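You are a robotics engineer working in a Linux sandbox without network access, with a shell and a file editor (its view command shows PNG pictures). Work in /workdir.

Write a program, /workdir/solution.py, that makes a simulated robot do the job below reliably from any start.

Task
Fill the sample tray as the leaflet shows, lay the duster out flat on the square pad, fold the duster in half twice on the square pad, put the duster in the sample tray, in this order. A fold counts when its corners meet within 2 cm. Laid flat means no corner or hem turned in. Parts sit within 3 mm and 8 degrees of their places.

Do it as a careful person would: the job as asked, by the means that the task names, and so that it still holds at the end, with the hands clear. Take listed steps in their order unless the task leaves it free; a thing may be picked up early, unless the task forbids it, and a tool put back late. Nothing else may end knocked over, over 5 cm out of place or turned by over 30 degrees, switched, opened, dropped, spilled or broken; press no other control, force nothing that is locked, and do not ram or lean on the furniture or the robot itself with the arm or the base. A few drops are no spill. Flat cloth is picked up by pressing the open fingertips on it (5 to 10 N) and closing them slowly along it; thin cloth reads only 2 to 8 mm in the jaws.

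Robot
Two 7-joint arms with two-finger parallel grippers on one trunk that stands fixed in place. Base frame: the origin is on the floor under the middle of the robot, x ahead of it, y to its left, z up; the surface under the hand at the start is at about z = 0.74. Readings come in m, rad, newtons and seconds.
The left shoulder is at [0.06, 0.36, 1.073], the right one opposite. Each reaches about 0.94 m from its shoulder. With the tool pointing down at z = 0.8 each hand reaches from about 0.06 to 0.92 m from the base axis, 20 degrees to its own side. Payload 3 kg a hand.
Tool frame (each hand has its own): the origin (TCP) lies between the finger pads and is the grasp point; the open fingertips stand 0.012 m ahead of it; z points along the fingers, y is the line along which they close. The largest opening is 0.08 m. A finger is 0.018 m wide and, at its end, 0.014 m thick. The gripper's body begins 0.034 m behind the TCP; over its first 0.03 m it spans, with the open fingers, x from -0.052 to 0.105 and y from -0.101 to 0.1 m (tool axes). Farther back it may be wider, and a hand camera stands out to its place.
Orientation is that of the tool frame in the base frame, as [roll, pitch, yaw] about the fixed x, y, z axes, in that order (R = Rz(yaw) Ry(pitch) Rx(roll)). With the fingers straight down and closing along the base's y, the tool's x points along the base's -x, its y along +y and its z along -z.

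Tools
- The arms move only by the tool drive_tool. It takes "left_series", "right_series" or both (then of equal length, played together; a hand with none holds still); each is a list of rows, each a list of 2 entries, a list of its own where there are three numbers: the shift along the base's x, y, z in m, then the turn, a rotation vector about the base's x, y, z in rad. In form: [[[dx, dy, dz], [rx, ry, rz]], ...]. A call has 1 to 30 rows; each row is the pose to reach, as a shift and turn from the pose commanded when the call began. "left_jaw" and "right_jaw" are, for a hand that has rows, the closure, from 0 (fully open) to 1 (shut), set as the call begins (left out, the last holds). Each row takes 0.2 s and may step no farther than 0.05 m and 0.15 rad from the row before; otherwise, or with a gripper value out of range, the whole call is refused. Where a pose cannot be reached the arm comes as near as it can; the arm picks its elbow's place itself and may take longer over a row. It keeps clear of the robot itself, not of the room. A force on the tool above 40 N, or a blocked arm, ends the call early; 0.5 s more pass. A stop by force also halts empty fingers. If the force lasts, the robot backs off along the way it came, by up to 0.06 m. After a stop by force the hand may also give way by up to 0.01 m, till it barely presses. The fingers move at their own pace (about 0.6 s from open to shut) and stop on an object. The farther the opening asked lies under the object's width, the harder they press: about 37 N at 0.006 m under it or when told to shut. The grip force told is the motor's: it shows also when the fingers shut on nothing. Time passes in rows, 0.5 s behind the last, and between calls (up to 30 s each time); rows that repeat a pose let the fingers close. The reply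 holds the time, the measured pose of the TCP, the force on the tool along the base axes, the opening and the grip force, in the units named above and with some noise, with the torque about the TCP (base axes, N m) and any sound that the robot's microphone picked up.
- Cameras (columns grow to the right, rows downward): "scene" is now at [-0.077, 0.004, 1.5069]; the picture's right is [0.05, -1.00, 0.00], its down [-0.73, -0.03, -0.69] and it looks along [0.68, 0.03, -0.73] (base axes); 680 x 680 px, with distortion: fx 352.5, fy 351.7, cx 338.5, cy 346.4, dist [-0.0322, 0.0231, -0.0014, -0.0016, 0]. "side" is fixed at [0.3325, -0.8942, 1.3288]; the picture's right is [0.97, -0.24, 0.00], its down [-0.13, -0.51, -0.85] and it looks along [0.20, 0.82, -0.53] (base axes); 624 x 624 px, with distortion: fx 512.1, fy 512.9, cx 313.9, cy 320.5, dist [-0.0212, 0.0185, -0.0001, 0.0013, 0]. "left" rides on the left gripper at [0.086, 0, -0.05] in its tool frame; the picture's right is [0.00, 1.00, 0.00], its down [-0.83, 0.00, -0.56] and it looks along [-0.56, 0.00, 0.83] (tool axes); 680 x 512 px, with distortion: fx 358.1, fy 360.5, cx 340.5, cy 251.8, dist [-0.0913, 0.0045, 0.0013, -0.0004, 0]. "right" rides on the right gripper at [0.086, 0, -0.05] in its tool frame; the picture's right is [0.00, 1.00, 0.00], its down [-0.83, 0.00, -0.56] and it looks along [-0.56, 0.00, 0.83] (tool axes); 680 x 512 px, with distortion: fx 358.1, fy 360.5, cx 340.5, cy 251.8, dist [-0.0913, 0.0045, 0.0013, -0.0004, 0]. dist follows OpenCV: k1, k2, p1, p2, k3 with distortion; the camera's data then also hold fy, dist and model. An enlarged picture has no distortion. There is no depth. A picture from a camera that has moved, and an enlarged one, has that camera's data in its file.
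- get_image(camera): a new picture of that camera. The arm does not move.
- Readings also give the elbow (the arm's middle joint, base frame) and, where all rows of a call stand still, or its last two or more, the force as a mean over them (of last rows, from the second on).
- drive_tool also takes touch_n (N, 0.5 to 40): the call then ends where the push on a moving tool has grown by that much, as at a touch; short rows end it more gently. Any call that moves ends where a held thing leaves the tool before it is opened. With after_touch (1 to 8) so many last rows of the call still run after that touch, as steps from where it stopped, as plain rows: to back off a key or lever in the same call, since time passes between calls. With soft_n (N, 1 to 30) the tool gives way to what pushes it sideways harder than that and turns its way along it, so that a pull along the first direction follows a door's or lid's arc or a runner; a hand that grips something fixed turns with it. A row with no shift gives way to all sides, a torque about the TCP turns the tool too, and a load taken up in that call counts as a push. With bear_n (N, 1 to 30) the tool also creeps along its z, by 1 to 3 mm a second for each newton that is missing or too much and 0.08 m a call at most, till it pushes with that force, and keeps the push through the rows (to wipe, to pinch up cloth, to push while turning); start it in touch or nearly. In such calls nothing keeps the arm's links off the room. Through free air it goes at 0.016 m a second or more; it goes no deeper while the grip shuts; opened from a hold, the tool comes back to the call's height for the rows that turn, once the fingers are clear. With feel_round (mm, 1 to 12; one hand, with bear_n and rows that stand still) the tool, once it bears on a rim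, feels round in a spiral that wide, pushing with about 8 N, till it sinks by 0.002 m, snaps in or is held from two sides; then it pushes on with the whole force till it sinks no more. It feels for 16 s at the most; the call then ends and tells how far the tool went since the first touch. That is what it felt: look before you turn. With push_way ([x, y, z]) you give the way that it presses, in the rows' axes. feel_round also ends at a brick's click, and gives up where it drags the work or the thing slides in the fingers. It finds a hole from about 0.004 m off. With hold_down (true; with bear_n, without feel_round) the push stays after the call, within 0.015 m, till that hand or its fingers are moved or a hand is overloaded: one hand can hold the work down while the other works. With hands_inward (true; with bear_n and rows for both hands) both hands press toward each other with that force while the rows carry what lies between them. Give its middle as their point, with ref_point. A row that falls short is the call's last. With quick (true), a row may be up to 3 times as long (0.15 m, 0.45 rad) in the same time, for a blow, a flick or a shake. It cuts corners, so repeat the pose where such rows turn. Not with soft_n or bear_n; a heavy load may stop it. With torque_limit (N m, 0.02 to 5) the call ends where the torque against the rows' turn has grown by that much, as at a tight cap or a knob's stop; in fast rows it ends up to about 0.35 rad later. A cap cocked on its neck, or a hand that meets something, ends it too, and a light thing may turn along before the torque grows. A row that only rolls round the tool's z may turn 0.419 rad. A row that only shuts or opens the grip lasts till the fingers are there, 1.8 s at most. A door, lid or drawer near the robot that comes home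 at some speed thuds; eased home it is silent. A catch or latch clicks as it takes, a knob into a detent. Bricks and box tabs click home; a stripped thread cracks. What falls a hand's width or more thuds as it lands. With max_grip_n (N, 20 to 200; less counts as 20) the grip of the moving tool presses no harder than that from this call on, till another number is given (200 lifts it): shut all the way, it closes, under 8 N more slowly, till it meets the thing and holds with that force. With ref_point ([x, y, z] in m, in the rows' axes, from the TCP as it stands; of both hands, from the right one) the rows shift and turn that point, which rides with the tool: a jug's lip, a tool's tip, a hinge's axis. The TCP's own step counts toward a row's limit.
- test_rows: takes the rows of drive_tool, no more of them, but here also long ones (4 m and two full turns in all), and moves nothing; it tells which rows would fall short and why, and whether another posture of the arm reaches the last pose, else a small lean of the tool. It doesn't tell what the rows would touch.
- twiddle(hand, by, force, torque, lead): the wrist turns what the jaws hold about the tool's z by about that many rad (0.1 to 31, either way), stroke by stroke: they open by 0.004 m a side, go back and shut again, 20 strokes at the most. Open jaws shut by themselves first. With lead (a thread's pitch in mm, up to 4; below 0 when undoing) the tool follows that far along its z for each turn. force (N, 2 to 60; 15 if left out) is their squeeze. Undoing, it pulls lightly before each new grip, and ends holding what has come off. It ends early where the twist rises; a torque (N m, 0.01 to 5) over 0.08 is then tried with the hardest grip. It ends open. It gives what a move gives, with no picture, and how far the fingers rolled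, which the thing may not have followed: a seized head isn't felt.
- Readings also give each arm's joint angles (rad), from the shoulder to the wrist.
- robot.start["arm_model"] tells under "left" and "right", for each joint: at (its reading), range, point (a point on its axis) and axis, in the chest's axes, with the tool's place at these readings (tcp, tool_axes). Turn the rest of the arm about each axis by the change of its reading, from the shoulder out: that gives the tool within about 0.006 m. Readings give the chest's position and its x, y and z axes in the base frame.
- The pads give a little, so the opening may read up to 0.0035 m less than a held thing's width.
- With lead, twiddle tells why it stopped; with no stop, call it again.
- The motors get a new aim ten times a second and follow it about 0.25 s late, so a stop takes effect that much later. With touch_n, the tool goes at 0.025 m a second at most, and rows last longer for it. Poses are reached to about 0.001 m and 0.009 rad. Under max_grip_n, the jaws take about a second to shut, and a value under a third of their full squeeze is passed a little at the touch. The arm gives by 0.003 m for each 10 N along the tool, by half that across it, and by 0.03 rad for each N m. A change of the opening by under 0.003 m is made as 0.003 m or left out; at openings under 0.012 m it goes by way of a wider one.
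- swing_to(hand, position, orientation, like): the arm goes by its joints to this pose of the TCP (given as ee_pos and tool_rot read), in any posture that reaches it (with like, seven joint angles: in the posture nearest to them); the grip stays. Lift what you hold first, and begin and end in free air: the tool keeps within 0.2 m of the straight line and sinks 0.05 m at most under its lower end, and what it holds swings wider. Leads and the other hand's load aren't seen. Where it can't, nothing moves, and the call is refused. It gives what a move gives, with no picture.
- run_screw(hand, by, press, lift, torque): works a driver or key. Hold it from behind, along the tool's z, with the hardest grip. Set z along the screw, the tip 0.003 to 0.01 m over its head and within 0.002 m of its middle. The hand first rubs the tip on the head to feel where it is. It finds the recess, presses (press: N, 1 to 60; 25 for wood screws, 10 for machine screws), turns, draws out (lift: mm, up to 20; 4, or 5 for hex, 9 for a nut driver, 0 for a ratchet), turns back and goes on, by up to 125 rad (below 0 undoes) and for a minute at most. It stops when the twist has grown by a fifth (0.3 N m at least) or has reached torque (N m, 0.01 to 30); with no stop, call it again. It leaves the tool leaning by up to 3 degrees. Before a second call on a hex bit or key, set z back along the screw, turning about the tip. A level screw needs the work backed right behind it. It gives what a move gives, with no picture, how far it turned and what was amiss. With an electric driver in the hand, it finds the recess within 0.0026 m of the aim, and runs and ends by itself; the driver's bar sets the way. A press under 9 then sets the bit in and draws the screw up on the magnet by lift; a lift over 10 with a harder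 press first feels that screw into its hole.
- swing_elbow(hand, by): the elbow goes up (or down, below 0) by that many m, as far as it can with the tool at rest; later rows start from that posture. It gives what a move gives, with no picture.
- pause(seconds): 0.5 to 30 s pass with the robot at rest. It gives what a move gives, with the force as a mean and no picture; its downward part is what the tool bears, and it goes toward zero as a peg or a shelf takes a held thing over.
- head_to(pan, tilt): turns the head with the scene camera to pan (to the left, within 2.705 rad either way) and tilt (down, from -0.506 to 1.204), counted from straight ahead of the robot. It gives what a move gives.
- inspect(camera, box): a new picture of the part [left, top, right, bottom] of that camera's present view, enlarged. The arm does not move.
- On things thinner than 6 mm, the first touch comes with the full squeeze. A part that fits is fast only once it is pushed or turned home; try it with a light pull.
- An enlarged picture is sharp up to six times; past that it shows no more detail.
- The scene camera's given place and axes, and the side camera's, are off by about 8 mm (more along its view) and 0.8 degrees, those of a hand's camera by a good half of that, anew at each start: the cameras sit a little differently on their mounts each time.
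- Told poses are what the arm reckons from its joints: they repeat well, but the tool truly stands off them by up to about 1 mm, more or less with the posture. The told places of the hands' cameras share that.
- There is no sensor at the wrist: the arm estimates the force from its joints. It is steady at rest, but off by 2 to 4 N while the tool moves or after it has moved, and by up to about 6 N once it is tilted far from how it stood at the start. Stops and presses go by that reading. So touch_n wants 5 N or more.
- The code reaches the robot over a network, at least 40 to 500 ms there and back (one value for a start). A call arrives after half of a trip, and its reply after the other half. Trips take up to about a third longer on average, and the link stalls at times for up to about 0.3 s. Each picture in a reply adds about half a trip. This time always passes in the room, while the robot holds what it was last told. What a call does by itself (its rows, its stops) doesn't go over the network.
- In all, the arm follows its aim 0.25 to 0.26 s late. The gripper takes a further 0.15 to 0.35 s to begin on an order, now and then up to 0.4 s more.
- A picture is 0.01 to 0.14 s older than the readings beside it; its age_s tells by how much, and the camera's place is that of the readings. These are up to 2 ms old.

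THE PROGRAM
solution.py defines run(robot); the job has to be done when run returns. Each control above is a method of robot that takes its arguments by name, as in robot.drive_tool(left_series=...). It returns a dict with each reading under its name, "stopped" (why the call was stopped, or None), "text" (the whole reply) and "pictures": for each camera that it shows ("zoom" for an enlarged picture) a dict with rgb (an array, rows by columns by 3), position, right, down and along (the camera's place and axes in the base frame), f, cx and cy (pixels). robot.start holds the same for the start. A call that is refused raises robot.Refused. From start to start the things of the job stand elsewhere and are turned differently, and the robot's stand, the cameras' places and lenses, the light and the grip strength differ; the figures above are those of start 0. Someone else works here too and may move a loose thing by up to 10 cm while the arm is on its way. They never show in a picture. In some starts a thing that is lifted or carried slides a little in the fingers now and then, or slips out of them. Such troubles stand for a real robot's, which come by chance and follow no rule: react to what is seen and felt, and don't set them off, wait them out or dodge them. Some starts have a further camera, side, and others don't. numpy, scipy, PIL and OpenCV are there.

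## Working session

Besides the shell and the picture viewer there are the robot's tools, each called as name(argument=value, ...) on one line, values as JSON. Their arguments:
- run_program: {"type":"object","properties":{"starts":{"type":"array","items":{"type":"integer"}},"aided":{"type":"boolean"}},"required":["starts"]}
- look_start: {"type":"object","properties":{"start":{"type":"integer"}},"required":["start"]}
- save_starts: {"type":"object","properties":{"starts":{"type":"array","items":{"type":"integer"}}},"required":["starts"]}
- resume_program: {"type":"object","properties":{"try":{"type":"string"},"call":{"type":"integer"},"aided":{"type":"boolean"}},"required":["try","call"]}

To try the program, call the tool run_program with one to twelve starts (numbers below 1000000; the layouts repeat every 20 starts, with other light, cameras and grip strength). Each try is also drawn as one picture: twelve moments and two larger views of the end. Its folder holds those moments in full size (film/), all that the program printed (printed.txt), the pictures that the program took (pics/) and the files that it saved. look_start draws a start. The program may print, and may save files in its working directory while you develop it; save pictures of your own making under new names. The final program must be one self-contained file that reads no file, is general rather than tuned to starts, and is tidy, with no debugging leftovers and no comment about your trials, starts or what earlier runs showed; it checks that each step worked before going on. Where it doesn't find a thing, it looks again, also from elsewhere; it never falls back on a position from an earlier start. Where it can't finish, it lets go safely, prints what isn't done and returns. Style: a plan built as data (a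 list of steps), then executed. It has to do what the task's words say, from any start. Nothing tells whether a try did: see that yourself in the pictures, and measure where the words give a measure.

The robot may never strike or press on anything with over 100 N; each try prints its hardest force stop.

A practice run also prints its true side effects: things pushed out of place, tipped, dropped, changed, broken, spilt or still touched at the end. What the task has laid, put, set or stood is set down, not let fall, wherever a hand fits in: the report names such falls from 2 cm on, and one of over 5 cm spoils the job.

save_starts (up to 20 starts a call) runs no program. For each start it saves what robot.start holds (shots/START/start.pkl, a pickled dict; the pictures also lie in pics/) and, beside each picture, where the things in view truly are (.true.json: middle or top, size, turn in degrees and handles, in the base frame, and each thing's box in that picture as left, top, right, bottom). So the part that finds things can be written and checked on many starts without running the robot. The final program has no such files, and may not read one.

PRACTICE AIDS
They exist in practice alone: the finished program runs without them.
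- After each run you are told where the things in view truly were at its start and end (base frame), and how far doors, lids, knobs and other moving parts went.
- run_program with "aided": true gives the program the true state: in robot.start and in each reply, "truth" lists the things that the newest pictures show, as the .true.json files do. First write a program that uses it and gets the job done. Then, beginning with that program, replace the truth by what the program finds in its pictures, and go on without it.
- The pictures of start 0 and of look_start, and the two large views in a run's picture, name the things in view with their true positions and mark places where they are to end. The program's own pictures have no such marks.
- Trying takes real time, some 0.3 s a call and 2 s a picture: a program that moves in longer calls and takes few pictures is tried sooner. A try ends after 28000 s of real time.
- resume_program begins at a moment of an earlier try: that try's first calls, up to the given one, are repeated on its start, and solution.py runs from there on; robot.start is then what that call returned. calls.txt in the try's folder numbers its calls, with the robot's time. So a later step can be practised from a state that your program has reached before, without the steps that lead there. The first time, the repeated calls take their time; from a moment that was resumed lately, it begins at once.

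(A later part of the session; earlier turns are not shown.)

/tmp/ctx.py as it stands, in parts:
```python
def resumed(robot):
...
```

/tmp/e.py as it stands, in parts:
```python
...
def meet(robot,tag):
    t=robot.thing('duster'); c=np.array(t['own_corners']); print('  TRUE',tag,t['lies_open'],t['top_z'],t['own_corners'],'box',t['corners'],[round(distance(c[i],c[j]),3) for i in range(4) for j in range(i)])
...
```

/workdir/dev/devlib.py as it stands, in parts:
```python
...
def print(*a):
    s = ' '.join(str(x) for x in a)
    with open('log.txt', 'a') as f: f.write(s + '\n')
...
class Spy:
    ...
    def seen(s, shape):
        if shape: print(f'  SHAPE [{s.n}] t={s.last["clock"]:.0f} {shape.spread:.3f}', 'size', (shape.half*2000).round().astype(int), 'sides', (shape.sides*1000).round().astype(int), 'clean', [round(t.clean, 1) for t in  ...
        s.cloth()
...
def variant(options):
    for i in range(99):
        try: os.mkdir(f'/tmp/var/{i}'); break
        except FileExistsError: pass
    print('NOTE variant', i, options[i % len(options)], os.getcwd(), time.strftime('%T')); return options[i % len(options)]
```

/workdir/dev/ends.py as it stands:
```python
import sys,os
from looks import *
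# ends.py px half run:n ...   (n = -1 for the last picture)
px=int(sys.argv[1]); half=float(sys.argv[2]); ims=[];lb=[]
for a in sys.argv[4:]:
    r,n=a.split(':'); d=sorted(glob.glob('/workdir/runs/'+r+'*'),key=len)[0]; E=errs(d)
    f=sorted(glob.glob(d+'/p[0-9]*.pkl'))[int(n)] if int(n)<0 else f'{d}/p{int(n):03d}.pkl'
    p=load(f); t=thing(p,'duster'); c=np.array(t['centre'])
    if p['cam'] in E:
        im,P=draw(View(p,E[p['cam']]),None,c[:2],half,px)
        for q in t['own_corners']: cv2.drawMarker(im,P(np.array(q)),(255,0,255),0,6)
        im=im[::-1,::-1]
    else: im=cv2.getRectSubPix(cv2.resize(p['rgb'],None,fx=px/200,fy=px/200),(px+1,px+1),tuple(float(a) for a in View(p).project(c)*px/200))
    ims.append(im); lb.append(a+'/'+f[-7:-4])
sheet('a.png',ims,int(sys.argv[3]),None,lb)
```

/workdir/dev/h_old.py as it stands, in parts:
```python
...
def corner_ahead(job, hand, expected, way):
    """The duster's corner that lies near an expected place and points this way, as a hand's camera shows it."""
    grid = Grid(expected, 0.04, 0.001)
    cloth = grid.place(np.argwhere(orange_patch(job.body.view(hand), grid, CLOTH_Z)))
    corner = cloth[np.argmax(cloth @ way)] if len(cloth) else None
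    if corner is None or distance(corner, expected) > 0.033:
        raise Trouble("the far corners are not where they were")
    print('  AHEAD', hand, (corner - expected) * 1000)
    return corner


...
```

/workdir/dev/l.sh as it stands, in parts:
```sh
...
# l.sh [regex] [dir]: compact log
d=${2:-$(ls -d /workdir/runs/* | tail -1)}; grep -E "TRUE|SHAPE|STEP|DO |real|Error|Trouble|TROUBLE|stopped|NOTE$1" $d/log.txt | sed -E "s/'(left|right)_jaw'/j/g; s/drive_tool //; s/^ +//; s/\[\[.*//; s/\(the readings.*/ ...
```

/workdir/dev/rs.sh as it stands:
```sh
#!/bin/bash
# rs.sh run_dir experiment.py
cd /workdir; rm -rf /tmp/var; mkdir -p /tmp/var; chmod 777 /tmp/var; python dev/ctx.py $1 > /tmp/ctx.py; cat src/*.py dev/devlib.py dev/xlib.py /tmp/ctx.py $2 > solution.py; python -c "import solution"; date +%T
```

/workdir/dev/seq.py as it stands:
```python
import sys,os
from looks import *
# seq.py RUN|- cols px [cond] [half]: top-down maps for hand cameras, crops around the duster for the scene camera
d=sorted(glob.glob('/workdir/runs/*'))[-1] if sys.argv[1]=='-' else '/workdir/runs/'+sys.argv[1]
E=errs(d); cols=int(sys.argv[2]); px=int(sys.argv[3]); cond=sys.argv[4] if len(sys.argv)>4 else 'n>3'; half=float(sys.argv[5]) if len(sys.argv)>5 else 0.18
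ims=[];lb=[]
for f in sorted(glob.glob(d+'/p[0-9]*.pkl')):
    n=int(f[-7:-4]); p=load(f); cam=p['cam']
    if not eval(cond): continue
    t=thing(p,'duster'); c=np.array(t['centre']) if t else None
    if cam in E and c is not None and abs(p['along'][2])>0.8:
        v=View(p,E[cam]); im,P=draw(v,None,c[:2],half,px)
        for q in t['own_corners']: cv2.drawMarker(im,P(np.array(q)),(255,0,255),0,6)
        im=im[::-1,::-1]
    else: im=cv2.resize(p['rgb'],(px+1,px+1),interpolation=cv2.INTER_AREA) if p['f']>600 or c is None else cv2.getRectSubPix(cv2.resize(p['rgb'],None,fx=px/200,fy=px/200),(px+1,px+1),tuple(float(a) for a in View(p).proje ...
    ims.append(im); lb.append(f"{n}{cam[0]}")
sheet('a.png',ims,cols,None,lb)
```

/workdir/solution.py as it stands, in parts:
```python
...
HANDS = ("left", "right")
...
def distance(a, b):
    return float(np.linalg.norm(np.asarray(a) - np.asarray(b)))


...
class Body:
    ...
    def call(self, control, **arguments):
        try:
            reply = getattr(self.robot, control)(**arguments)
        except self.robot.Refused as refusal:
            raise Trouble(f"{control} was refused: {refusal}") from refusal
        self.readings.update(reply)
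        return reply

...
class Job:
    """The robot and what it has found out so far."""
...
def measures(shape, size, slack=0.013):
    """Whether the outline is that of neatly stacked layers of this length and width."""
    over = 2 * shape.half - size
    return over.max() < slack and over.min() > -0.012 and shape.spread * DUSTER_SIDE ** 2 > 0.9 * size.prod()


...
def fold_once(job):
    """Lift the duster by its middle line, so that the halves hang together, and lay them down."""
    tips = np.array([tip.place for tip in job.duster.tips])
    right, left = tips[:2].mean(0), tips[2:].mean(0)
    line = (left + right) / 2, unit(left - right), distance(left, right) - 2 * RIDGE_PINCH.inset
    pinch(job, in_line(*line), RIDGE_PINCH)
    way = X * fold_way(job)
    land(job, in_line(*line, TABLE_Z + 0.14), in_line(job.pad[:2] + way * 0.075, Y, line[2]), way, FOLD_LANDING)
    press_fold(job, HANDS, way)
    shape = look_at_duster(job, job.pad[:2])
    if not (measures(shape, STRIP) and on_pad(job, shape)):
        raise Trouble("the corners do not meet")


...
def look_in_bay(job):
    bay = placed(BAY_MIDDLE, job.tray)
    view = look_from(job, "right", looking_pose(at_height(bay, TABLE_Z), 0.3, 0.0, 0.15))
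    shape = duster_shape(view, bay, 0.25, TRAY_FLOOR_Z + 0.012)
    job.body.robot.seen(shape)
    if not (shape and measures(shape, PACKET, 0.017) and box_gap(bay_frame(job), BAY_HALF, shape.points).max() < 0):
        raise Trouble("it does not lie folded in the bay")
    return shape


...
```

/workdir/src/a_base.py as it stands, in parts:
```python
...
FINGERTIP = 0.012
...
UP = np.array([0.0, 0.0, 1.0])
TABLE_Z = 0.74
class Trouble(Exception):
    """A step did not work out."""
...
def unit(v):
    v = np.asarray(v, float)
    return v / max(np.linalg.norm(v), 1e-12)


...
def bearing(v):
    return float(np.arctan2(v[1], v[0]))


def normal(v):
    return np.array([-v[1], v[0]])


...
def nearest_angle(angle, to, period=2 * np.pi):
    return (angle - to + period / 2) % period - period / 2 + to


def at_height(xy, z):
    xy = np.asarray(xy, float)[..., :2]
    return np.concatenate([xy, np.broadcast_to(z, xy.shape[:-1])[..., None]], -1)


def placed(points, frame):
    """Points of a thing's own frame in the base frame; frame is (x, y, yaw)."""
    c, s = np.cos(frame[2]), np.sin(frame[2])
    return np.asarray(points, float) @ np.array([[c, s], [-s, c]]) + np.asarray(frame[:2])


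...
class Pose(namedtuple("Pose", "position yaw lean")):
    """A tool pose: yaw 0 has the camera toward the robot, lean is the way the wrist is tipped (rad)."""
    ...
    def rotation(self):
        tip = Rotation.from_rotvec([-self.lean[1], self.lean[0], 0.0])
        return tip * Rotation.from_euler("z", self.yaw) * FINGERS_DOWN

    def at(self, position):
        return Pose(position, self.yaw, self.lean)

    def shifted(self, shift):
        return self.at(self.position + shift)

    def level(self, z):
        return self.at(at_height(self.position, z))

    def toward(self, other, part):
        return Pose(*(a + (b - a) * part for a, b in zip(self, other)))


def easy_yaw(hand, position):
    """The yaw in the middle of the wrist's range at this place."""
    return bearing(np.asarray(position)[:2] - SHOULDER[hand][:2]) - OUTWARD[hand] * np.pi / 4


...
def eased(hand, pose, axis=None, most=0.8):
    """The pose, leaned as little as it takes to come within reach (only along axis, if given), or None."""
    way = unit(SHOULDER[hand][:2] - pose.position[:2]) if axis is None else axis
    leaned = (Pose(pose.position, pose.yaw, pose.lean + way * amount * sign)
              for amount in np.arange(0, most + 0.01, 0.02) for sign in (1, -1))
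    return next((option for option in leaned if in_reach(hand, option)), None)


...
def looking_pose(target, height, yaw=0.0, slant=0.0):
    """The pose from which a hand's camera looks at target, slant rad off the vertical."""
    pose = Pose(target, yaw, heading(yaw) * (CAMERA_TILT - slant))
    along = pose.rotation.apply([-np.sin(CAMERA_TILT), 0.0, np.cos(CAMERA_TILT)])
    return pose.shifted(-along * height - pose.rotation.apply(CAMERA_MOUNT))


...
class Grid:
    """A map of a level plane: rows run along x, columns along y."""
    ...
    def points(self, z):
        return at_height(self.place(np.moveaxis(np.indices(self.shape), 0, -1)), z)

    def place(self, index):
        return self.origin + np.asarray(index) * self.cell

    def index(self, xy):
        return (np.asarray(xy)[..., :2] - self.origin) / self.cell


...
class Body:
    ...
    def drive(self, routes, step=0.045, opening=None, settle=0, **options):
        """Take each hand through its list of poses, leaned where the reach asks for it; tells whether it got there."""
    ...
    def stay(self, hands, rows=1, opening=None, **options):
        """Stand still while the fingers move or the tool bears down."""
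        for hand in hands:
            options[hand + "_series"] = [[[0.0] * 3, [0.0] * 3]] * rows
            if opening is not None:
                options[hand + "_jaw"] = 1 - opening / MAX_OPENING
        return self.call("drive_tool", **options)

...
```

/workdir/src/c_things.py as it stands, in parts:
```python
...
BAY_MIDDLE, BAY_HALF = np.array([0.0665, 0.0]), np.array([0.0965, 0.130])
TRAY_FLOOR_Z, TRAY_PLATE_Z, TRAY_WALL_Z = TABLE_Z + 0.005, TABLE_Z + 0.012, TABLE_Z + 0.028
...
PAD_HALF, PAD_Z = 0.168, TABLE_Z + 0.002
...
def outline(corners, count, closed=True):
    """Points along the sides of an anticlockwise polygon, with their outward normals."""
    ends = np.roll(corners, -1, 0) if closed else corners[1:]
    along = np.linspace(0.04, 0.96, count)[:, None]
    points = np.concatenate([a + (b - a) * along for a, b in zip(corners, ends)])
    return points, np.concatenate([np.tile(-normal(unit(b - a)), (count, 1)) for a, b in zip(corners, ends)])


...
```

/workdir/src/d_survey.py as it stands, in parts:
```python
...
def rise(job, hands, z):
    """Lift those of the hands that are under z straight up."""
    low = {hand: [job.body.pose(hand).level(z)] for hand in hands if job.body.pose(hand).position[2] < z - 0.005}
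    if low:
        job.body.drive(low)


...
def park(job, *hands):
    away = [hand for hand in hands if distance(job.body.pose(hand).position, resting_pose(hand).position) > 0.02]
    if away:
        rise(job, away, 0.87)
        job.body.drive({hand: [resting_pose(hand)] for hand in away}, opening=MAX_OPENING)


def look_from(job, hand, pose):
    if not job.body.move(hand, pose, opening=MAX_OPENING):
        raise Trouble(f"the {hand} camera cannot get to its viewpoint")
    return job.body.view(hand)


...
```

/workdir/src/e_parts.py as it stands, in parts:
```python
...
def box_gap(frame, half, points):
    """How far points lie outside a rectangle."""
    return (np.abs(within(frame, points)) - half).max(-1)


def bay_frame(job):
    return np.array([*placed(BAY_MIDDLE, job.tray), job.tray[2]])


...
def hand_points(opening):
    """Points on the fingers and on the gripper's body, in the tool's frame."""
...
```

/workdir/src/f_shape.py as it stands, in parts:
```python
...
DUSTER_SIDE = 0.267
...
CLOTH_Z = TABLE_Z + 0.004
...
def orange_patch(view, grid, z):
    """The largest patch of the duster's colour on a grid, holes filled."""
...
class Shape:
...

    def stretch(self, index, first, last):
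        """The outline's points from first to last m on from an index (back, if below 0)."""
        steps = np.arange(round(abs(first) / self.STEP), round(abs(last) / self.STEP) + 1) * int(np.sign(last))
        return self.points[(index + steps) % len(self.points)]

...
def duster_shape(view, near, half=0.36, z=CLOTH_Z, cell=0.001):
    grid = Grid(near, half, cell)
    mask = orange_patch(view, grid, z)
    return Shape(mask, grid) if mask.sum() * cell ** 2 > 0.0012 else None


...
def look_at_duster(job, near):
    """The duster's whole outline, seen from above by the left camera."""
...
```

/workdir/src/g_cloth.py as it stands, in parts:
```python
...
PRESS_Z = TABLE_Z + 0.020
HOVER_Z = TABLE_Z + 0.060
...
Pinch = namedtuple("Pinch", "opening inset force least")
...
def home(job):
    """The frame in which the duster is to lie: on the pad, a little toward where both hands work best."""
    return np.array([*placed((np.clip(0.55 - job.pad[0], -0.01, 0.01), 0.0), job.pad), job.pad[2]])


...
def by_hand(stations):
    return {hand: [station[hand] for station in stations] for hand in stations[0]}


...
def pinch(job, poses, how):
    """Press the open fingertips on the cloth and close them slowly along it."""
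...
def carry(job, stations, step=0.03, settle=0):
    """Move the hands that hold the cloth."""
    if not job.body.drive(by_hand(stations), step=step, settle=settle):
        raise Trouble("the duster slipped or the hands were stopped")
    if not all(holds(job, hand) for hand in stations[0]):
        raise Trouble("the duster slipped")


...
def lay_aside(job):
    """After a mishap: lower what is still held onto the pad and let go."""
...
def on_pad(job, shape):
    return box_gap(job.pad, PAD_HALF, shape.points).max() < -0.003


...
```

View /workdir/view/a.png

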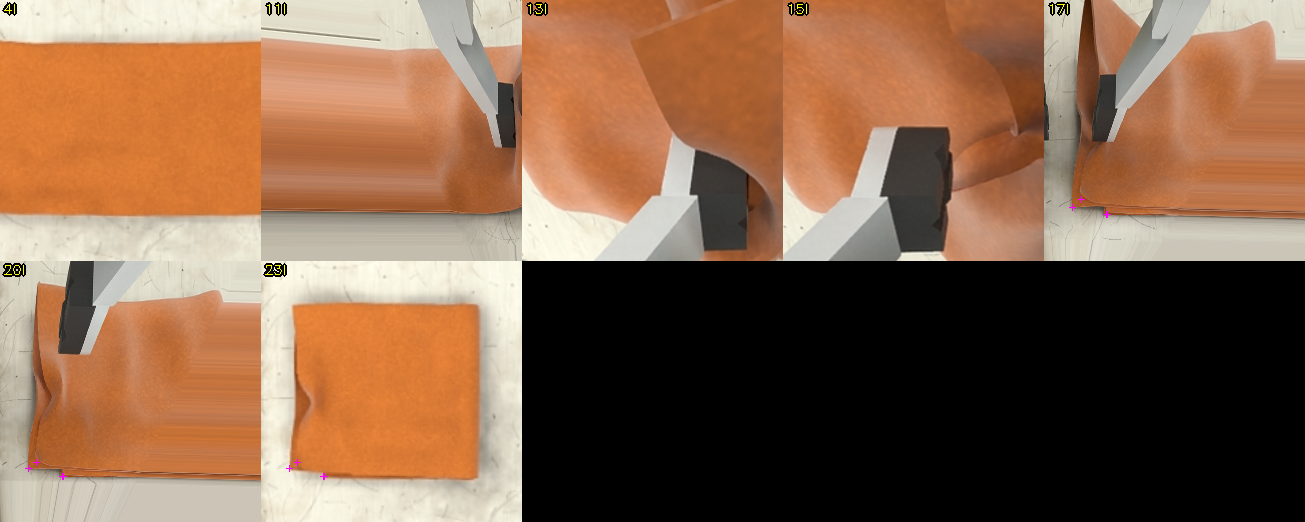

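```bash
cd /workdir; cp src/h_fold.py dev/h_ridge.py; grep -n "def hand_points" -A16 src/e_parts.py; cat > src/h_fold.py <<'E'
# ---------------------------------------------------------------- folding the duster

# margin: from a corner to the pinch, along the edge; dip: of the outer finger; flap: from the hand to the edge once
# that is unrolled; pucker: how far the pinch draws the corner in; top: the height of the folded cloth.
Fold = namedtuple("Fold", "pinch margin dip flap pucker top")
FIRST_FOLD = Fold(Pinch(0.036, 0.011, 7, 0.0008), margin=0.045, dip=0.0, flap=0.030, pucker=0.003, top=PAD_Z + 0.005)
SECOND_FOLD = Fold(Pinch(0.046, 0.016, 11, 0.003), margin=0.05, dip=0.05, flap=0.043, pucker=0.006, top=PAD_Z + 0.010)
STRIP = np.array([DUSTER_SIDE / 2, DUSTER_SIDE])
PACKET = np.array([DUSTER_SIDE / 2, DUSTER_SIDE / 2])


def measures(shape, size, slack=0.013):
    """Whether the outline is that of neatly stacked layers of this length and width."""
    over = 2 * shape.half - size
    return over.max() < slack and over.min() > -0.012 and shape.spread * DUSTER_SIDE ** 2 > 0.9 * size.prod()


def skimming(hand, pose, opening, z):
    """The pose, leaned into reach, with its lowest fingertip at height z."""
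    pose = eased(hand, pose.level(z + FINGERTIP)) or pose
    return pose.shifted(UP * (z - (pose.position + pose.rotation.apply(hand_points(opening)))[:, 2].min()))


def arc(start, end, height, parts):
    """Stations along an arch between two poses of each hand."""
    return [{hand: start[hand].toward(end[hand], (part + (1 - np.cos(np.pi * part)) / 2) / 2)
             .shifted(UP * height * np.sin(np.pi * part)) for hand in start} for part in parts]


def corner_ahead(job, hand, expected, way):
    """The duster's corner that lies near an expected place and points this way, as a hand's camera shows it."""
    grid = Grid(expected, 0.035, 0.001)
    cloth = grid.place(np.argwhere(orange_patch(job.body.view(hand), grid, CLOTH_Z + 0.002)))
    corner = cloth[np.argmax(cloth @ way)] if len(cloth) else None
    if corner is None or np.abs(corner - expected).max() > 0.032:
        raise Trouble("the resting corners are not where they were")
    print('  AHEAD', hand, ((corner - expected) * 1000).round(), corner)
    job.body.robot.cloth('ahead')
    return corner


def fold_over(job, shape, routes, fold):
    """Carry an edge over onto the opposite one; routes gives each hand the tip it moves and the tip that is to meet."""
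    body, tips = job.body, np.array([tip.place for tip in shape.tips])
    ahead = unit(sum(tips[last] - tips[first] for first, last in routes.values()))
    sides = {hand: normal(ahead) * np.sign(normal(ahead) @ (shape.middle - tips[first]))
             for hand, (first, _) in routes.items()}
    yaws = {hand: nearest_angle(bearing(sides[hand]), easy_yaw(hand, shape.middle)) for hand in routes}

    def beside(hand, corner, back, inward):
        return Pose(at_height(corner - ahead * back + sides[hand] * inward, PRESS_Z + 0.002), yaws[hand])

    def over(corners, back, high):
        return {hand: skimming(hand, beside(hand, corner, back, fold.margin - fold.pucker), 0.03, fold.top + high)
                for hand, corner in corners.items()}

    grips = {hand: beside(hand, tips[first], 0.0, fold.margin) for hand, (first, _) in routes.items()}
    grips = {hand: pose.at(at_height(shape.edge_at(pose.position[:2], ahead) + ahead * fold.pinch.inset, pose.position[2]))
             for hand, pose in grips.items()}
    pinch(job, {hand: pose._replace(lean=-ahead * fold.dip) for hand, pose in grips.items()}, fold.pinch)
    body.robot.cloth('pinched')
    start = {hand: body.pose(hand) for hand in routes}
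    resting = {hand: tips[last] - ahead * fold.pinch.opening / 3 for hand, (_, last) in routes.items()}
    carry(job, arc(start, over(resting, fold.flap, 0.007), 0.075, np.arange(1, 7) / 10), settle=1)
    resting = {hand: corner_ahead(job, hand, corner, ahead - sides[hand]) for hand, corner in resting.items()}
    carry(job, arc(start, over(resting, fold.flap, 0.007), 0.075, np.arange(7, 11) / 10), settle=1)
    body.stay(routes, 2, opening=0.03)
    body.robot.cloth('opened')
    body.drive(by_hand([over(resting, fold.flap - 0.012, SWEEP), over(resting, -SWEEP_TO, SWEEP)]), step=0.008)
    body.robot.cloth('swept')
    if PRESS: body.stay(routes, 7, bear_n=PRESS)
    rise(job, routes, HOVER_Z + 0.02)

SWEEP, SWEEP_TO, PRESS = 0.003, 0.02, 0


def fold_once(job):
    """Fold the near half onto the far one, with both hands."""
    fold_over(job, job.duster, {"right": (0, 1), "left": (3, 2)}, FIRST_FOLD)
    shape = look_at_duster(job, job.pad[:2])
    if not (measures(shape, STRIP) and on_pad(job, shape)):
        raise Trouble("the corners do not meet")


def fold_twice(job):
    """Fold the right half of the strip onto the left one, so that the second fold faces the tray."""
    park(job, "right")
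    fold_over(job, job.duster, {"left": (1, 2)}, SECOND_FOLD)
    shape = look_at_duster(job, job.pad[:2])
    if not (measures(shape, PACKET) and on_pad(job, shape)):
        raise Trouble("the corners do not meet")


def look_in_bay(job):
    bay = placed(BAY_MIDDLE, job.tray)
    view = look_from(job, "right", looking_pose(at_height(bay, TABLE_Z), 0.3, 0.0, 0.15))
    shape = duster_shape(view, bay, 0.25, TRAY_FLOOR_Z + 0.012)
    job.body.robot.seen(shape)
    if not (shape and measures(shape, PACKET, 0.017) and box_gap(bay_frame(job), BAY_HALF, shape.points).max() < 0):
        raise Trouble("it does not lie folded in the bay")
    return shape


def stow(job):
    pass


E
python - <<'E'
import re
p='/workdir/src/f_shape.py'; s=open(p).read()
s=s.replace('''    def stretch(self, index, first, last):''','''    def edge_at(self, place, inward):
        """Where a line through a place enters the outline."""
        aside = np.abs((self.points - place) @ normal(inward))
        near = self.points[aside < 0.009]
        depth = (near - place) @ inward
        return place + inward * np.median(depth[depth < depth.min() + 0.02]) if len(near) else place

    def stretch(self, index, first, last):''')
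open(p,'w').write(s)
p='/workdir/src/g_cloth.py'; s=open(p).read()
s=s.replace("np.clip(0.55 - job.pad[0], -0.01, 0.01)","np.clip(0.55 - job.pad[0], -0.018, 0.018)")
open(p,'w').write(s)
E
cat > dev/xlib.py <<'E'
def steps(job,*fs):
    for f in fs:
        print('STEP',f.__name__)
        try: f(job)
        except Trouble as t: print('TROUBLE',t); lay_aside(job)
E
cat > dev/x.py <<'E'
@dev
def run(robot):
    global FIRST_FOLD, SWEEP, PRESS
    job=resumed(robot); b=job.body
    m,SWEEP,PRESS=variant([(0.045,0.003,0),(0.025,0.003,0)])
    FIRST_FOLD=FIRST_FOLD._replace(margin=m)
    look_at_duster(job,job.pad[:2])
    steps(job,fold_once,fold_twice)
E
dev/rs.sh 037_start10 dev/x.py
```

```text
87:def hand_points(opening):
88-    """Points on the fingers and on the gripper's body, in the tool's frame."""
89-    fingers = [(x, side * (opening / 2 + share * thick), z)
90-               for z, thick in ((0.012, 0.014), (0.0, 0.014), (-0.008, 0.016), (-0.02, 0.021))
91-               for x in (-0.009, 0.0, 0.009) for side in (-1, 1) for share in (0, 1)]
92-    body = product(np.linspace(-0.052, 0.035, 5), np.linspace(-0.1, 0.1, 11), (-0.034, -0.07, -0.11))
93-    camera = product((0.06, 0.085, 0.105), (-0.022, 0.0, 0.022), (-0.034, -0.07))
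94-    return np.array([*fingers, *body, *camera])
95-
96-
97-def clearance(job, pose, opening, handled):
98-    """The least gap between the hand and the table, the tray, the leaflet and the parts it does not handle."""
99-    points = pose.position + pose.rotation.apply(hand_points(opening))
100-    z = points[:, 2]
101-    standing = [(place, part.kind, TABLE_Z) for part, place in job.loose.items() if part != handled]
102-    standing += [(placed(part.hole, job.tray), part.kind, TRAY_FLOOR_Z) for part in job.seated]
103-    gaps = [z - TABLE_Z, leaflet_gap(job, points) - 0.005,
23:14:22
```

resume_program(try="037_start10", call=112, aided=true)

```text
start 10: the program ran to its end; ended at 282 s after 32 calls; force stops 1, the hardest at 40 N; side effects: none; picture: runs/039_start10/film.png
truly, at the start (base frame, m): gold sample reflector middle [0.471, -0.571, 0.754], turned 68.0 degrees; white sample reflector middle [0.452, -0.386, 0.754], turned -6.0 degrees; silver sample reflector middle [0.486, -0.483, 0.754], turned -15.0 degrees; brown sample reflector middle [0.573, -0.569, 0.754], turned -80.0 degrees; black sample reflector middle [0.526, -0.41, 0.754], turned 75.0 degrees; blue sample lens middle [0.393, -0.5, 0.751], turned -168.0 degrees; pink sample lens middle [0.712, -0.486, 0.751], turned -154.0 degrees; red sample lens middle [0.284, -0.575, 0.751], turned 152.0 degrees; purple sample lens middle [0.621, -0.484, 0.751], turned -177.0 degrees; yellow sample lens middle [0.309, -0.458, 0.751], turned -21.0 degrees; green sample lens middle [0.378, -0.438, 0.751], turned 17.0 degrees; duster middle [0.503, 0.403, 0.757], its own corners [[0.461, 0.494, 0.741], [0.445, 0.395, 0.741], [0.584, 0.317, 0.741], [0.595, 0.478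, 0.741]], 35% lying open; square pad top [0.45, 0.125, 0.742], turned -90.0 degrees; sample tray top [0.517, -0.21, 0.745], turned -90.0 degrees; sample tray middle [0.45, -0.21, 0.754], turned -90.0 degrees; sample tray leaflet middle [0.782, -0.198, 0.873], turned -101.0 degrees
truly, at the end (base frame, m): gold sample reflector middle [0.471, -0.571, 0.754], turned 68.0 degrees; white sample reflector middle [0.452, -0.386, 0.754], turned -6.0 degrees; silver sample reflector middle [0.486, -0.483, 0.754], turned -15.0 degrees; brown sample reflector middle [0.573, -0.569, 0.754], turned -80.0 degrees; black sample reflector middle [0.526, -0.41, 0.754], turned 75.0 degrees; blue sample lens middle [0.393, -0.5, 0.751], turned -168.0 degrees; red sample lens middle [0.284, -0.575, 0.751], turned 152.0 degrees; purple sample lens middle [0.621, -0.484, 0.751], turned -177.0 degrees; yellow sample lens middle [0.309, -0.458, 0.751], turned -21.0 degrees; green sample lens middle [0.378, -0.438, 0.751], turned 17.0 degrees; duster middle [0.537, 0.146, 0.749], its own corners [[0.61, 0.208, 0.754], [0.606, 0.186, 0.756], [0.596, 0.204, 0.755], [0.604, 0.202, 0.745]], 27% lying open; square pad top [0.45, 0.125, 0.742], turned -90.0 degrees; sample tray top [0.517, -0.21, 0.745], turned -90.0 degrees; sample tray middle [0.45, -0.21, 0.754], turned -90.0 degrees; sample tray leaflet middle [0.782, -0.198, 0.873], turned -101.0 degrees
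```

```bash
cd /workdir; cat > dev/rel.py <<'E'
import sys,re,glob,os,numpy as np
# rel.py run...: corner offsets (mm) once folding starts. F flat, S strip (pair offsets), P packet (offsets from the mean); ABS=1 adds raw corners
for d in sys.argv[1:]:
  for d in sorted(glob.glob('/workdir/runs/'+d)):
    L=open(d+'/log.txt').read().split('\n'); on=any('NOTE variant' in l for l in L); prev=None; print('==',d.split('/')[-1],*[l[13:].split(' /')[0] for l in L if 'NOTE variant' in l])
    for l in L:
        if l.startswith('STEP'):
            if 'fold_once' in l and prev and not on: print('  flat',prev)
            on=on or 'fold' in l
        if on and ('TROUBLE' in l or 'passed its limit' in l or 'Error' in l or 'AHEAD' in l or l.startswith('  NOTE')): print('  ',l.strip()[:70], 'STOP' if 'limit' in l else '')
        if l.strip().startswith('TRUE'):
            c=np.array(eval(l[l.index('[['):]))*1000; tag=l.split()[1] if l.split()[1]!='open' else ''
            if tag and os.environ.get('Q'): continue
            z=c[:,2]-740; D=np.linalg.norm(c[:,None]-c[None],axis=-1); H=np.linalg.norm(c[:,None,:2]-c[None,:,:2],axis=-1)
            if H.max()<120: s=f'P h{H.max():.0f} d{D.max():.0f} '+' '.join('(%d,%d,%d)'%(*(c[i,:2]-c[:,:2].mean(0)).round(),round(z[i])) for i in range(4))
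            elif H.max()<320:
                j=1 if H[0,1]<H[0,3] else 3; k=4-j
                s='S '+' '.join('(%d,%d,z%d/%d)'%(*(c[a,:2]-c[b,:2]).round(),round(z[a]),round(z[b])) for a,b in ((0,j),(k,2)))+f' len {H[0,k]:.0f},{H[j,2]:.0f}'
            else: s='F sides '+' '.join('%.0f'%H[i,(i+1)%4] for i in range(4))+f' diag {H[0,2]:.0f} {H[1,3]:.0f} z '+' '.join('%.0f'%q for q in z)
            if os.environ.get('ABS'): s=s[:9 if s[0]=='P' else 1]+' '+' '.join('(%d,%d,%d)'%(*c[i,:2].round(),round(z[i])) for i in range(4))
            prev=s
            if on: print('  ',tag,s)
E
ABS=1 python dev/rel.py 039_start10; cd dev; python seq.py 039_start10 5 260 "n>3" 0.16
```

```text
== 039_start10 0 (0.045, 0.003, 0)
    F (612,233,14) (591,-30,8) (327,-3,9) (356,260,11)
   pinched F (608,224,14) (571,-38,8) (323,7,29) (370,256,27)
   AHEAD right [ -9. -10.] [ 0.5694 -0.0388] 
   ahead S (608,224,14) (571,-38,8) (456,-11,99) (501,244,88)
   AHEAD left [ 11. -15.] [0.6109 0.2193] 
   ahead S (608,224,14) (571,-38,8) (456,-11,99) (501,244,88)
   opened S (608,224,14) (572,-38,8) (558,-39,9) (602,216,5)
   swept S (611,223,13) (572,-38,8) (559,-40,4) (602,216,5)
    S (608,224,14) (572,-38,8) (559,-39,7) (602,216,5)
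   pinched S (608,208,14) (558,-44,11) (551,-31,19) (603,201,5)
   AHEAD left [-1. -5.] [0.6041 0.2035] 
   ahead S (608,208,14) (577,74,93) (569,86,96) (603,201,5)
   opened P h34 d37 (609,208,14) (603,175,30) (600,177,28) (603,201,5)
   swept P h22 d22 (610,208,14) (606,186,16) (597,205,14) (604,202,5)
    P h22 d22 (610,208,14) (606,186,16) (596,204,15) (604,202,5)
```

View /workdir/view/a.png

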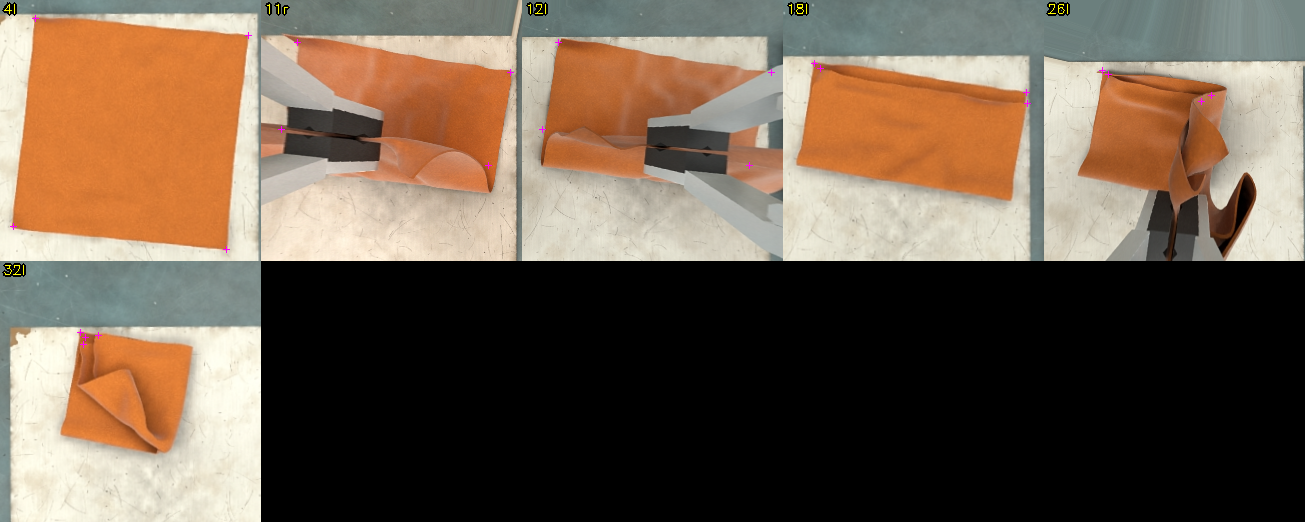

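```bash
cd /workdir; python - <<'E'
p='/workdir/src/h_fold.py'; s=open(p).read()
s=s.replace('"pinch margin dip flap pucker top"','"pinch margin dip lean flap pucker top"')
s=s.replace("dip=0.0, flap=0.030","dip=0.0, lean=0.2, flap=0.022").replace("margin=0.05, dip=0.05, flap=0.043","margin=0.06, dip=0.05, lean=0.5, flap=0.034")
s=s.replace('''    def beside(hand, corner, back, inward):
        return Pose(at_height(corner - ahead * back + sides[hand] * inward, PRESS_Z + 0.002), yaws[hand])

    def over(corners, back, high):
        return {hand: skimming(hand, beside(hand, corner, back, fold.margin - fold.pucker), 0.03, fold.top + high)
''','''    def beside(hand, corner, back, inward, lean=0.0):
        return Pose(at_height(corner - ahead * back + sides[hand] * inward, PRESS_Z + 0.002), yaws[hand], ahead * lean)

    def over(corners, back, high, lean=0.0):
        return {hand: skimming(hand, beside(hand, corner, back, fold.margin - fold.pucker, lean), 0.03, fold.top + high)
''')
s=s.replace("over(resting, fold.flap, 0.007)","over(resting, fold.flap, 0.004, fold.lean)")
open(p,'w').write(s)
E
cat > dev/x.py <<'E'
@dev
def run(robot):
    job=resumed(robot); b=job.body
    variant([0])
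    look_at_duster(job,job.pad[:2])
    steps(job,fold_once,fold_twice)
E
dev/rs.sh 037_start9 dev/x.py; cp solution.py /tmp/s9.py;  dev/rs.sh 037_start5 dev/x.py; cp solution.py /tmp/s5.py
# one file for several starts: pick the frames by the clock
cat > dev/ctx.py <<'E'
import sys,re
T={}
for r in sys.argv[1:]:
  L=open(f'/workdir/runs/{r}/log.txt').read().split('\n')
  for l in L:
    if l.startswith('frames'):
        fr=[[float(x) for x in v.split()] for v in re.findall(r"\[([^\]]*)\]",l)[:3]]
        E={h:[float(x) for x in v.split(',')] for h,v in re.findall(r"'(left|right)': array\(\[([^\]]*)\]",l)}
        T[r.split('start')[1]]=(fr,E); break
print(f'''
def resumed(robot):
    T={T}
    robot.start=dict(robot.start); robot.start.setdefault('pictures',{{}})
    job=Job(robot); job.body.call('pause',seconds=0.5); [job.body.view(h) for h in HANDS if h not in job.body.pictures]
    th={{t['name']:t for t in robot.truth}}; pad=np.array(th['square pad']['top'][:2])
    fr,E=min(T.values(),key=lambda v:distance(v[0][1][:2],pad))
    job.tray,job.pad,job.leaflet=[np.array(f) for f in fr]
    job.body.camera_error.update({{h:np.array(e) for h,e in E.items()}})
    print('frames',job.tray,job.pad,job.leaflet,job.body.camera_error)
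    return job
''')
E
cat > dev/rs.sh <<'E'
#!/bin/bash
# rs.sh "run_dirs" experiment.py
cd /workdir; rm -rf /tmp/var; mkdir -p /tmp/var; chmod 777 /tmp/var; python dev/ctx.py $1 > /tmp/ctx.py; cat src/*.py dev/devlib.py dev/xlib.py /tmp/ctx.py $2 > solution.py; python -c "import solution"; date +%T
E
dev/rs.sh "037_start9 037_start5 037_start10 037_start7 037_start11 037_start0 037_start1" dev/x.py
```

```text
23:25:39
23:25:40
23:25:40
```

resume_program(try="037_start9", call=89, aided=true)

```text
start 9: the program ran to its end; ended at 238 s after 32 calls; force stops 0; side effects: none; picture: runs/040_start9/film.png
truly, at the start (base frame, m): gold sample reflector middle [0.403, -0.516, 0.754], turned 93.0 degrees; white sample reflector middle [0.588, -0.691, 0.754], turned 176.0 degrees; silver sample reflector middle [0.64, -0.62, 0.754], turned -170.0 degrees; brown sample reflector middle [0.352, -0.6, 0.754], turned -20.0 degrees; black sample reflector middle [0.592, -0.52, 0.754], turned -40.0 degrees; blue sample lens middle [0.444, -0.597, 0.751], turned -105.0 degrees; pink sample lens middle [0.464, -0.529, 0.751], turned -118.0 degrees; red sample lens middle [0.425, -0.712, 0.751], turned 39.0 degrees; purple sample lens middle [0.662, -0.501, 0.751], turned 139.0 degrees; yellow sample lens middle [0.525, -0.718, 0.751], turned -156.0 degrees; green sample lens middle [0.677, -0.557, 0.751], turned 18.0 degrees; duster middle [0.541, 0.327, 0.756], its own corners [[0.516, 0.395, 0.741], [0.475, 0.328, 0.742], [0.597, 0.248, 0.741], [0.651, 0.41, 0.745]], 37% lying open; square pad top [0.5, 0.025, 0.742], turned -90.0 degrees; sample tray top [0.567, -0.31, 0.745], turned -90.0 degrees; sample tray middle [0.5, -0.31, 0.754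], turned -90.0 degrees; sample tray leaflet middle [0.854, -0.266, 0.873], turned -96.0 degrees
truly, at the end (base frame, m): gold sample reflector middle [0.403, -0.516, 0.754], turned 93.0 degrees; white sample reflector middle [0.588, -0.691, 0.754], turned 176.0 degrees; silver sample reflector middle [0.64, -0.62, 0.754], turned -170.0 degrees; brown sample reflector middle [0.352, -0.6, 0.754], turned -20.0 degrees; black sample reflector middle [0.592, -0.52, 0.754], turned -40.0 degrees; blue sample lens middle [0.444, -0.597, 0.751], turned -105.0 degrees; pink sample lens middle [0.464, -0.529, 0.751], turned -118.0 degrees; red sample lens middle [0.425, -0.712, 0.751], turned 39.0 degrees; purple sample lens middle [0.662, -0.501, 0.751], turned 139.0 degrees; yellow sample lens middle [0.525, -0.718, 0.751], turned -156.0 degrees; green sample lens middle [0.677, -0.557, 0.751], turned 18.0 degrees; duster middle [0.568, 0.064, 0.747], its own corners [[0.634, 0.106, 0.763], [0.628, 0.116, 0.761], [0.628, 0.133, 0.752], [0.629, 0.138, 0.752]], 28% lying open; square pad top [0.5, 0.025, 0.742], turned -90.0 degrees; sample tray top [0.567, -0.31, 0.745], turned -90.0 degrees; sample tray middle [0.5, -0.31, 0.754], turned -90.0 degrees
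```

resume_program(try="037_start5", call=177, aided=true)

```text
start 5: the program ran to its end; ended at 366 s after 27 calls; force stops 0; side effects: none; picture: runs/041_start5/film.png
truly, at the start (base frame, m): gold sample reflector middle [0.662, -0.368, 0.754], turned -24.0 degrees; white sample reflector middle [0.564, -0.459, 0.754], turned 171.0 degrees; silver sample reflector middle [0.474, -0.375, 0.754], turned 46.0 degrees; brown sample reflector middle [0.493, -0.476, 0.754], turned -20.0 degrees; black sample reflector middle [0.553, -0.37, 0.754], turned -75.0 degrees; blue sample lens middle [0.528, -0.556, 0.751], turned 13.0 degrees; pink sample lens middle [0.312, -0.359, 0.751], turned 172.0 degrees; red sample lens middle [0.409, -0.381, 0.751], turned -80.0 degrees; purple sample lens middle [0.414, -0.431, 0.751], turned 4.0 degrees; yellow sample lens middle [0.585, -0.535, 0.751], turned -35.0 degrees; green sample lens middle [0.732, -0.387, 0.751], turned -2.0 degrees; duster middle [0.439, 0.455, 0.754], its own corners [[0.385, 0.526, 0.741], [0.363, 0.448, 0.741], [0.515, 0.386, 0.741], [0.49, 0.529, 0.741]], 39% lying open; square pad top [0.45, 0.175, 0.742], turned -90.0 degrees; sample tray top [0.517, -0.16, 0.745], turned -90.0 degrees; sample tray middle [0.45, -0.16, 0.754], turned -90.0 degrees; sample tray leaflet middle [0.78, -0.094, 0.873], turned -102.0 degrees
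truly, at the end (base frame, m): gold sample reflector middle [0.662, -0.368, 0.754], turned -24.0 degrees; white sample reflector middle [0.564, -0.459, 0.754], turned 171.0 degrees; silver sample reflector middle [0.474, -0.375, 0.754], turned 46.0 degrees; brown sample reflector middle [0.493, -0.476, 0.754], turned -20.0 degrees; black sample reflector middle [0.553, -0.37, 0.754], turned -75.0 degrees; blue sample lens middle [0.528, -0.556, 0.751], turned 13.0 degrees; pink sample lens middle [0.312, -0.359, 0.751], turned 172.0 degrees; red sample lens middle [0.409, -0.381, 0.751], turned -80.0 degrees; purple sample lens middle [0.414, -0.431, 0.751], turned 4.0 degrees; yellow sample lens middle [0.585, -0.535, 0.751], turned -35.0 degrees; green sample lens middle [0.732, -0.387, 0.751], turned -2.0 degrees; duster middle [0.516, 0.15, 0.746], its own corners [[0.589, 0.281, 0.753], [0.569, 0.017, 0.743], [0.559, 0.011, 0.746], [0.579, 0.271, 0.757]], 49% lying open; square pad top [0.45, 0.175, 0.742], turned -90.0 degrees; sample tray top [0.517, -0.16, 0.745], turned -90.0 degrees; sample tray middle [0.45, -0.16, 0.754], turned -90.0 degrees; sample tray leaflet middle [0.78, -0.094, 0.873], turned -102.0 degrees
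```

resume_program(try="037_start7", call=229, aided=true)

```text
start 7: the program ran to its end; ended at 517 s after 32 calls; force stops 0; side effects: none; picture: runs/042_start7/film.png
truly, at the start (base frame, m): gold sample reflector middle [0.659, -0.483, 0.754], turned -38.0 degrees; white sample reflector middle [0.581, -0.412, 0.754], turned -178.0 degrees; silver sample reflector middle [0.67, -0.411, 0.754], turned 2.0 degrees; brown sample reflector middle [0.752, -0.504, 0.754], turned -116.0 degrees; black sample reflector middle [0.772, -0.576, 0.754], turned 33.0 degrees; blue sample lens middle [0.861, -0.372, 0.751], turned -32.0 degrees; pink sample lens middle [0.536, -0.612, 0.751], turned 116.0 degrees; red sample lens middle [0.488, -0.448, 0.751], turned 12.0 degrees; purple sample lens middle [0.726, -0.4, 0.751], turned 127.0 degrees; yellow sample lens middle [0.526, -0.539, 0.751], turned 51.0 degrees; green sample lens middle [0.822, -0.47, 0.751], turned -4.0 degrees; duster middle [0.685, 0.425, 0.755], its own corners [[0.637, 0.495, 0.741], [0.615, 0.421, 0.741], [0.773, 0.329, 0.741], [0.798, 0.502, 0.742]], 45% lying open; square pad top [0.65, 0.125, 0.742], turned -90.0 degrees; sample tray top [0.717, -0.21, 0.745], turned -90.0 degrees; sample tray middle [0.65, -0.21, 0.754], turned -90.0 degrees
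truly, at the end (base frame, m): gold sample reflector middle [0.659, -0.483, 0.754], turned -38.0 degrees; white sample reflector middle [0.581, -0.412, 0.754], turned -178.0 degrees; silver sample reflector middle [0.67, -0.411, 0.754], turned 2.0 degrees; brown sample reflector middle [0.752, -0.504, 0.754], turned -116.0 degrees; black sample reflector middle [0.772, -0.576, 0.754], turned 33.0 degrees; blue sample lens middle [0.861, -0.372, 0.751], turned -32.0 degrees; pink sample lens middle [0.536, -0.612, 0.751], turned 116.0 degrees; red sample lens middle [0.488, -0.448, 0.751], turned 12.0 degrees; purple sample lens middle [0.726, -0.4, 0.751], turned 127.0 degrees; yellow sample lens middle [0.526, -0.539, 0.751], turned 51.0 degrees; green sample lens middle [0.822, -0.47, 0.751], turned -4.0 degrees; duster middle [0.694, 0.168, 0.748], its own corners [[0.76, 0.231, 0.753], [0.753, 0.223, 0.765], [0.762, 0.208, 0.766], [0.755, 0.236, 0.743]], 27% lying open; square pad top [0.65, 0.125, 0.742], turned -90.0 degrees; sample tray top [0.717, -0.21, 0.745], turned -90.0 degrees; sample tray middle [0.65, -0.21, 0.754], turned -90.0 degrees
```

```bash
cd /workdir; ABS=1 python dev/rel.py '04[012]_*'; cd dev; python ends.py 300 0.15 3 040:18 041:18 042:18 040:-1 041:-1 042:-1
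```

```text
== 040_start9 0 0
    F (644,-107,6) (379,-109,8) (381,159,10) (639,157,13)
   pinched F (627,-112,6) (374,-95,30) (393,145,21) (625,153,13)
   AHEAD right [-6. -2.] [ 0.6281 -0.1086] 
   ahead S (627,-112,6) (507,-96,97) (531,146,96) (627,152,13)
   AHEAD left [-3. -6.] [0.627  0.1513] 
   ahead S (627,-112,6) (507,-96,97) (531,145,96) (627,152,13)
   opened S (628,-113,4) (624,-106,18) (621,144,27) (629,152,12)
   swept S (628,-113,3) (626,-110,9) (628,148,10) (630,152,12)
    S (628,-113,3) (626,-109,12) (628,148,11) (630,152,12)
   pinched S (616,-123,4) (609,-124,11) (627,133,11) (629,138,12)
   AHEAD left [ -4. -18.] [0.6288 0.1188] 
   ahead S (628,4,98) (623,7,104) (627,133,12) (629,138,12)
   opened P h61 d66 (631,77,36) (629,90,40) (628,133,12) (629,138,12)
   swept P h32 d34 (633,106,23) (628,116,21) (628,133,11) (630,138,12)
    P h32 d34 (634,106,23) (628,116,21) (628,133,12) (629,138,12)
== 041_start5 1 0
    F (594,303,13) (586,37,3) (325,42,8) (334,309,3)
   pinched F (591,293,13) (573,32,3) (317,55,26) (338,307,13)
   AHEAD right [-4. -7.] [0.5687 0.0305] 
   ahead S (591,294,14) (573,32,3) (460,46,104) (475,305,79)
   AHEAD left [  9. -13.] [0.5935 0.2899] 
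   ahead S (591,294,14) (573,32,3) (461,45,104) (475,305,79)
   opened S (593,293,12) (574,32,3) (563,28,17) (581,285,17)
   swept S (594,293,12) (574,32,3) (563,26,16) (581,285,17)
    S (591,294,13) (574,32,3) (562,26,17) (580,285,17)
   TROUBLE the pinch did not take the cloth 
== 042_start7 2 0
    F (506,258,10) (507,-6,9) (770,-6,4) (769,252,4)
   pinched F (511,245,28) (500,8,29) (753,-8,4) (755,250,3)
   AHEAD right [-9. -4.] [ 0.7505 -0.0097] 
   ahead S (645,241,101) (652,3,103) (753,-8,4) (755,250,3)
   AHEAD left [-3. -4.] [0.7523 0.248 ] 
   ahead S (645,241,101) (651,3,103) (753,-8,4) (755,250,3)
   opened S (742,243,33) (749,-8,8) (754,-8,4) (755,250,3)
   swept S (760,245,13) (748,-11,9) (754,-8,4) (756,251,3)
    S (758,246,16) (749,-10,8) (754,-8,4) (756,251,3)
   pinched S (758,231,16) (735,-23,15) (743,-20,4) (755,236,3)
   AHEAD left [ -2. -16.] [0.7546 0.2213] 
   ahead S (758,231,16) (748,114,116) (753,105,98) (755,236,3)
   opened P h47 d62 (759,231,14) (755,192,46) (762,190,37) (755,236,3)
   swept P h29 d38 (760,231,13) (752,223,24) (762,208,27) (755,236,3)
    P h29 d37 (760,231,13) (753,223,25) (762,208,26) (755,236,3)
```

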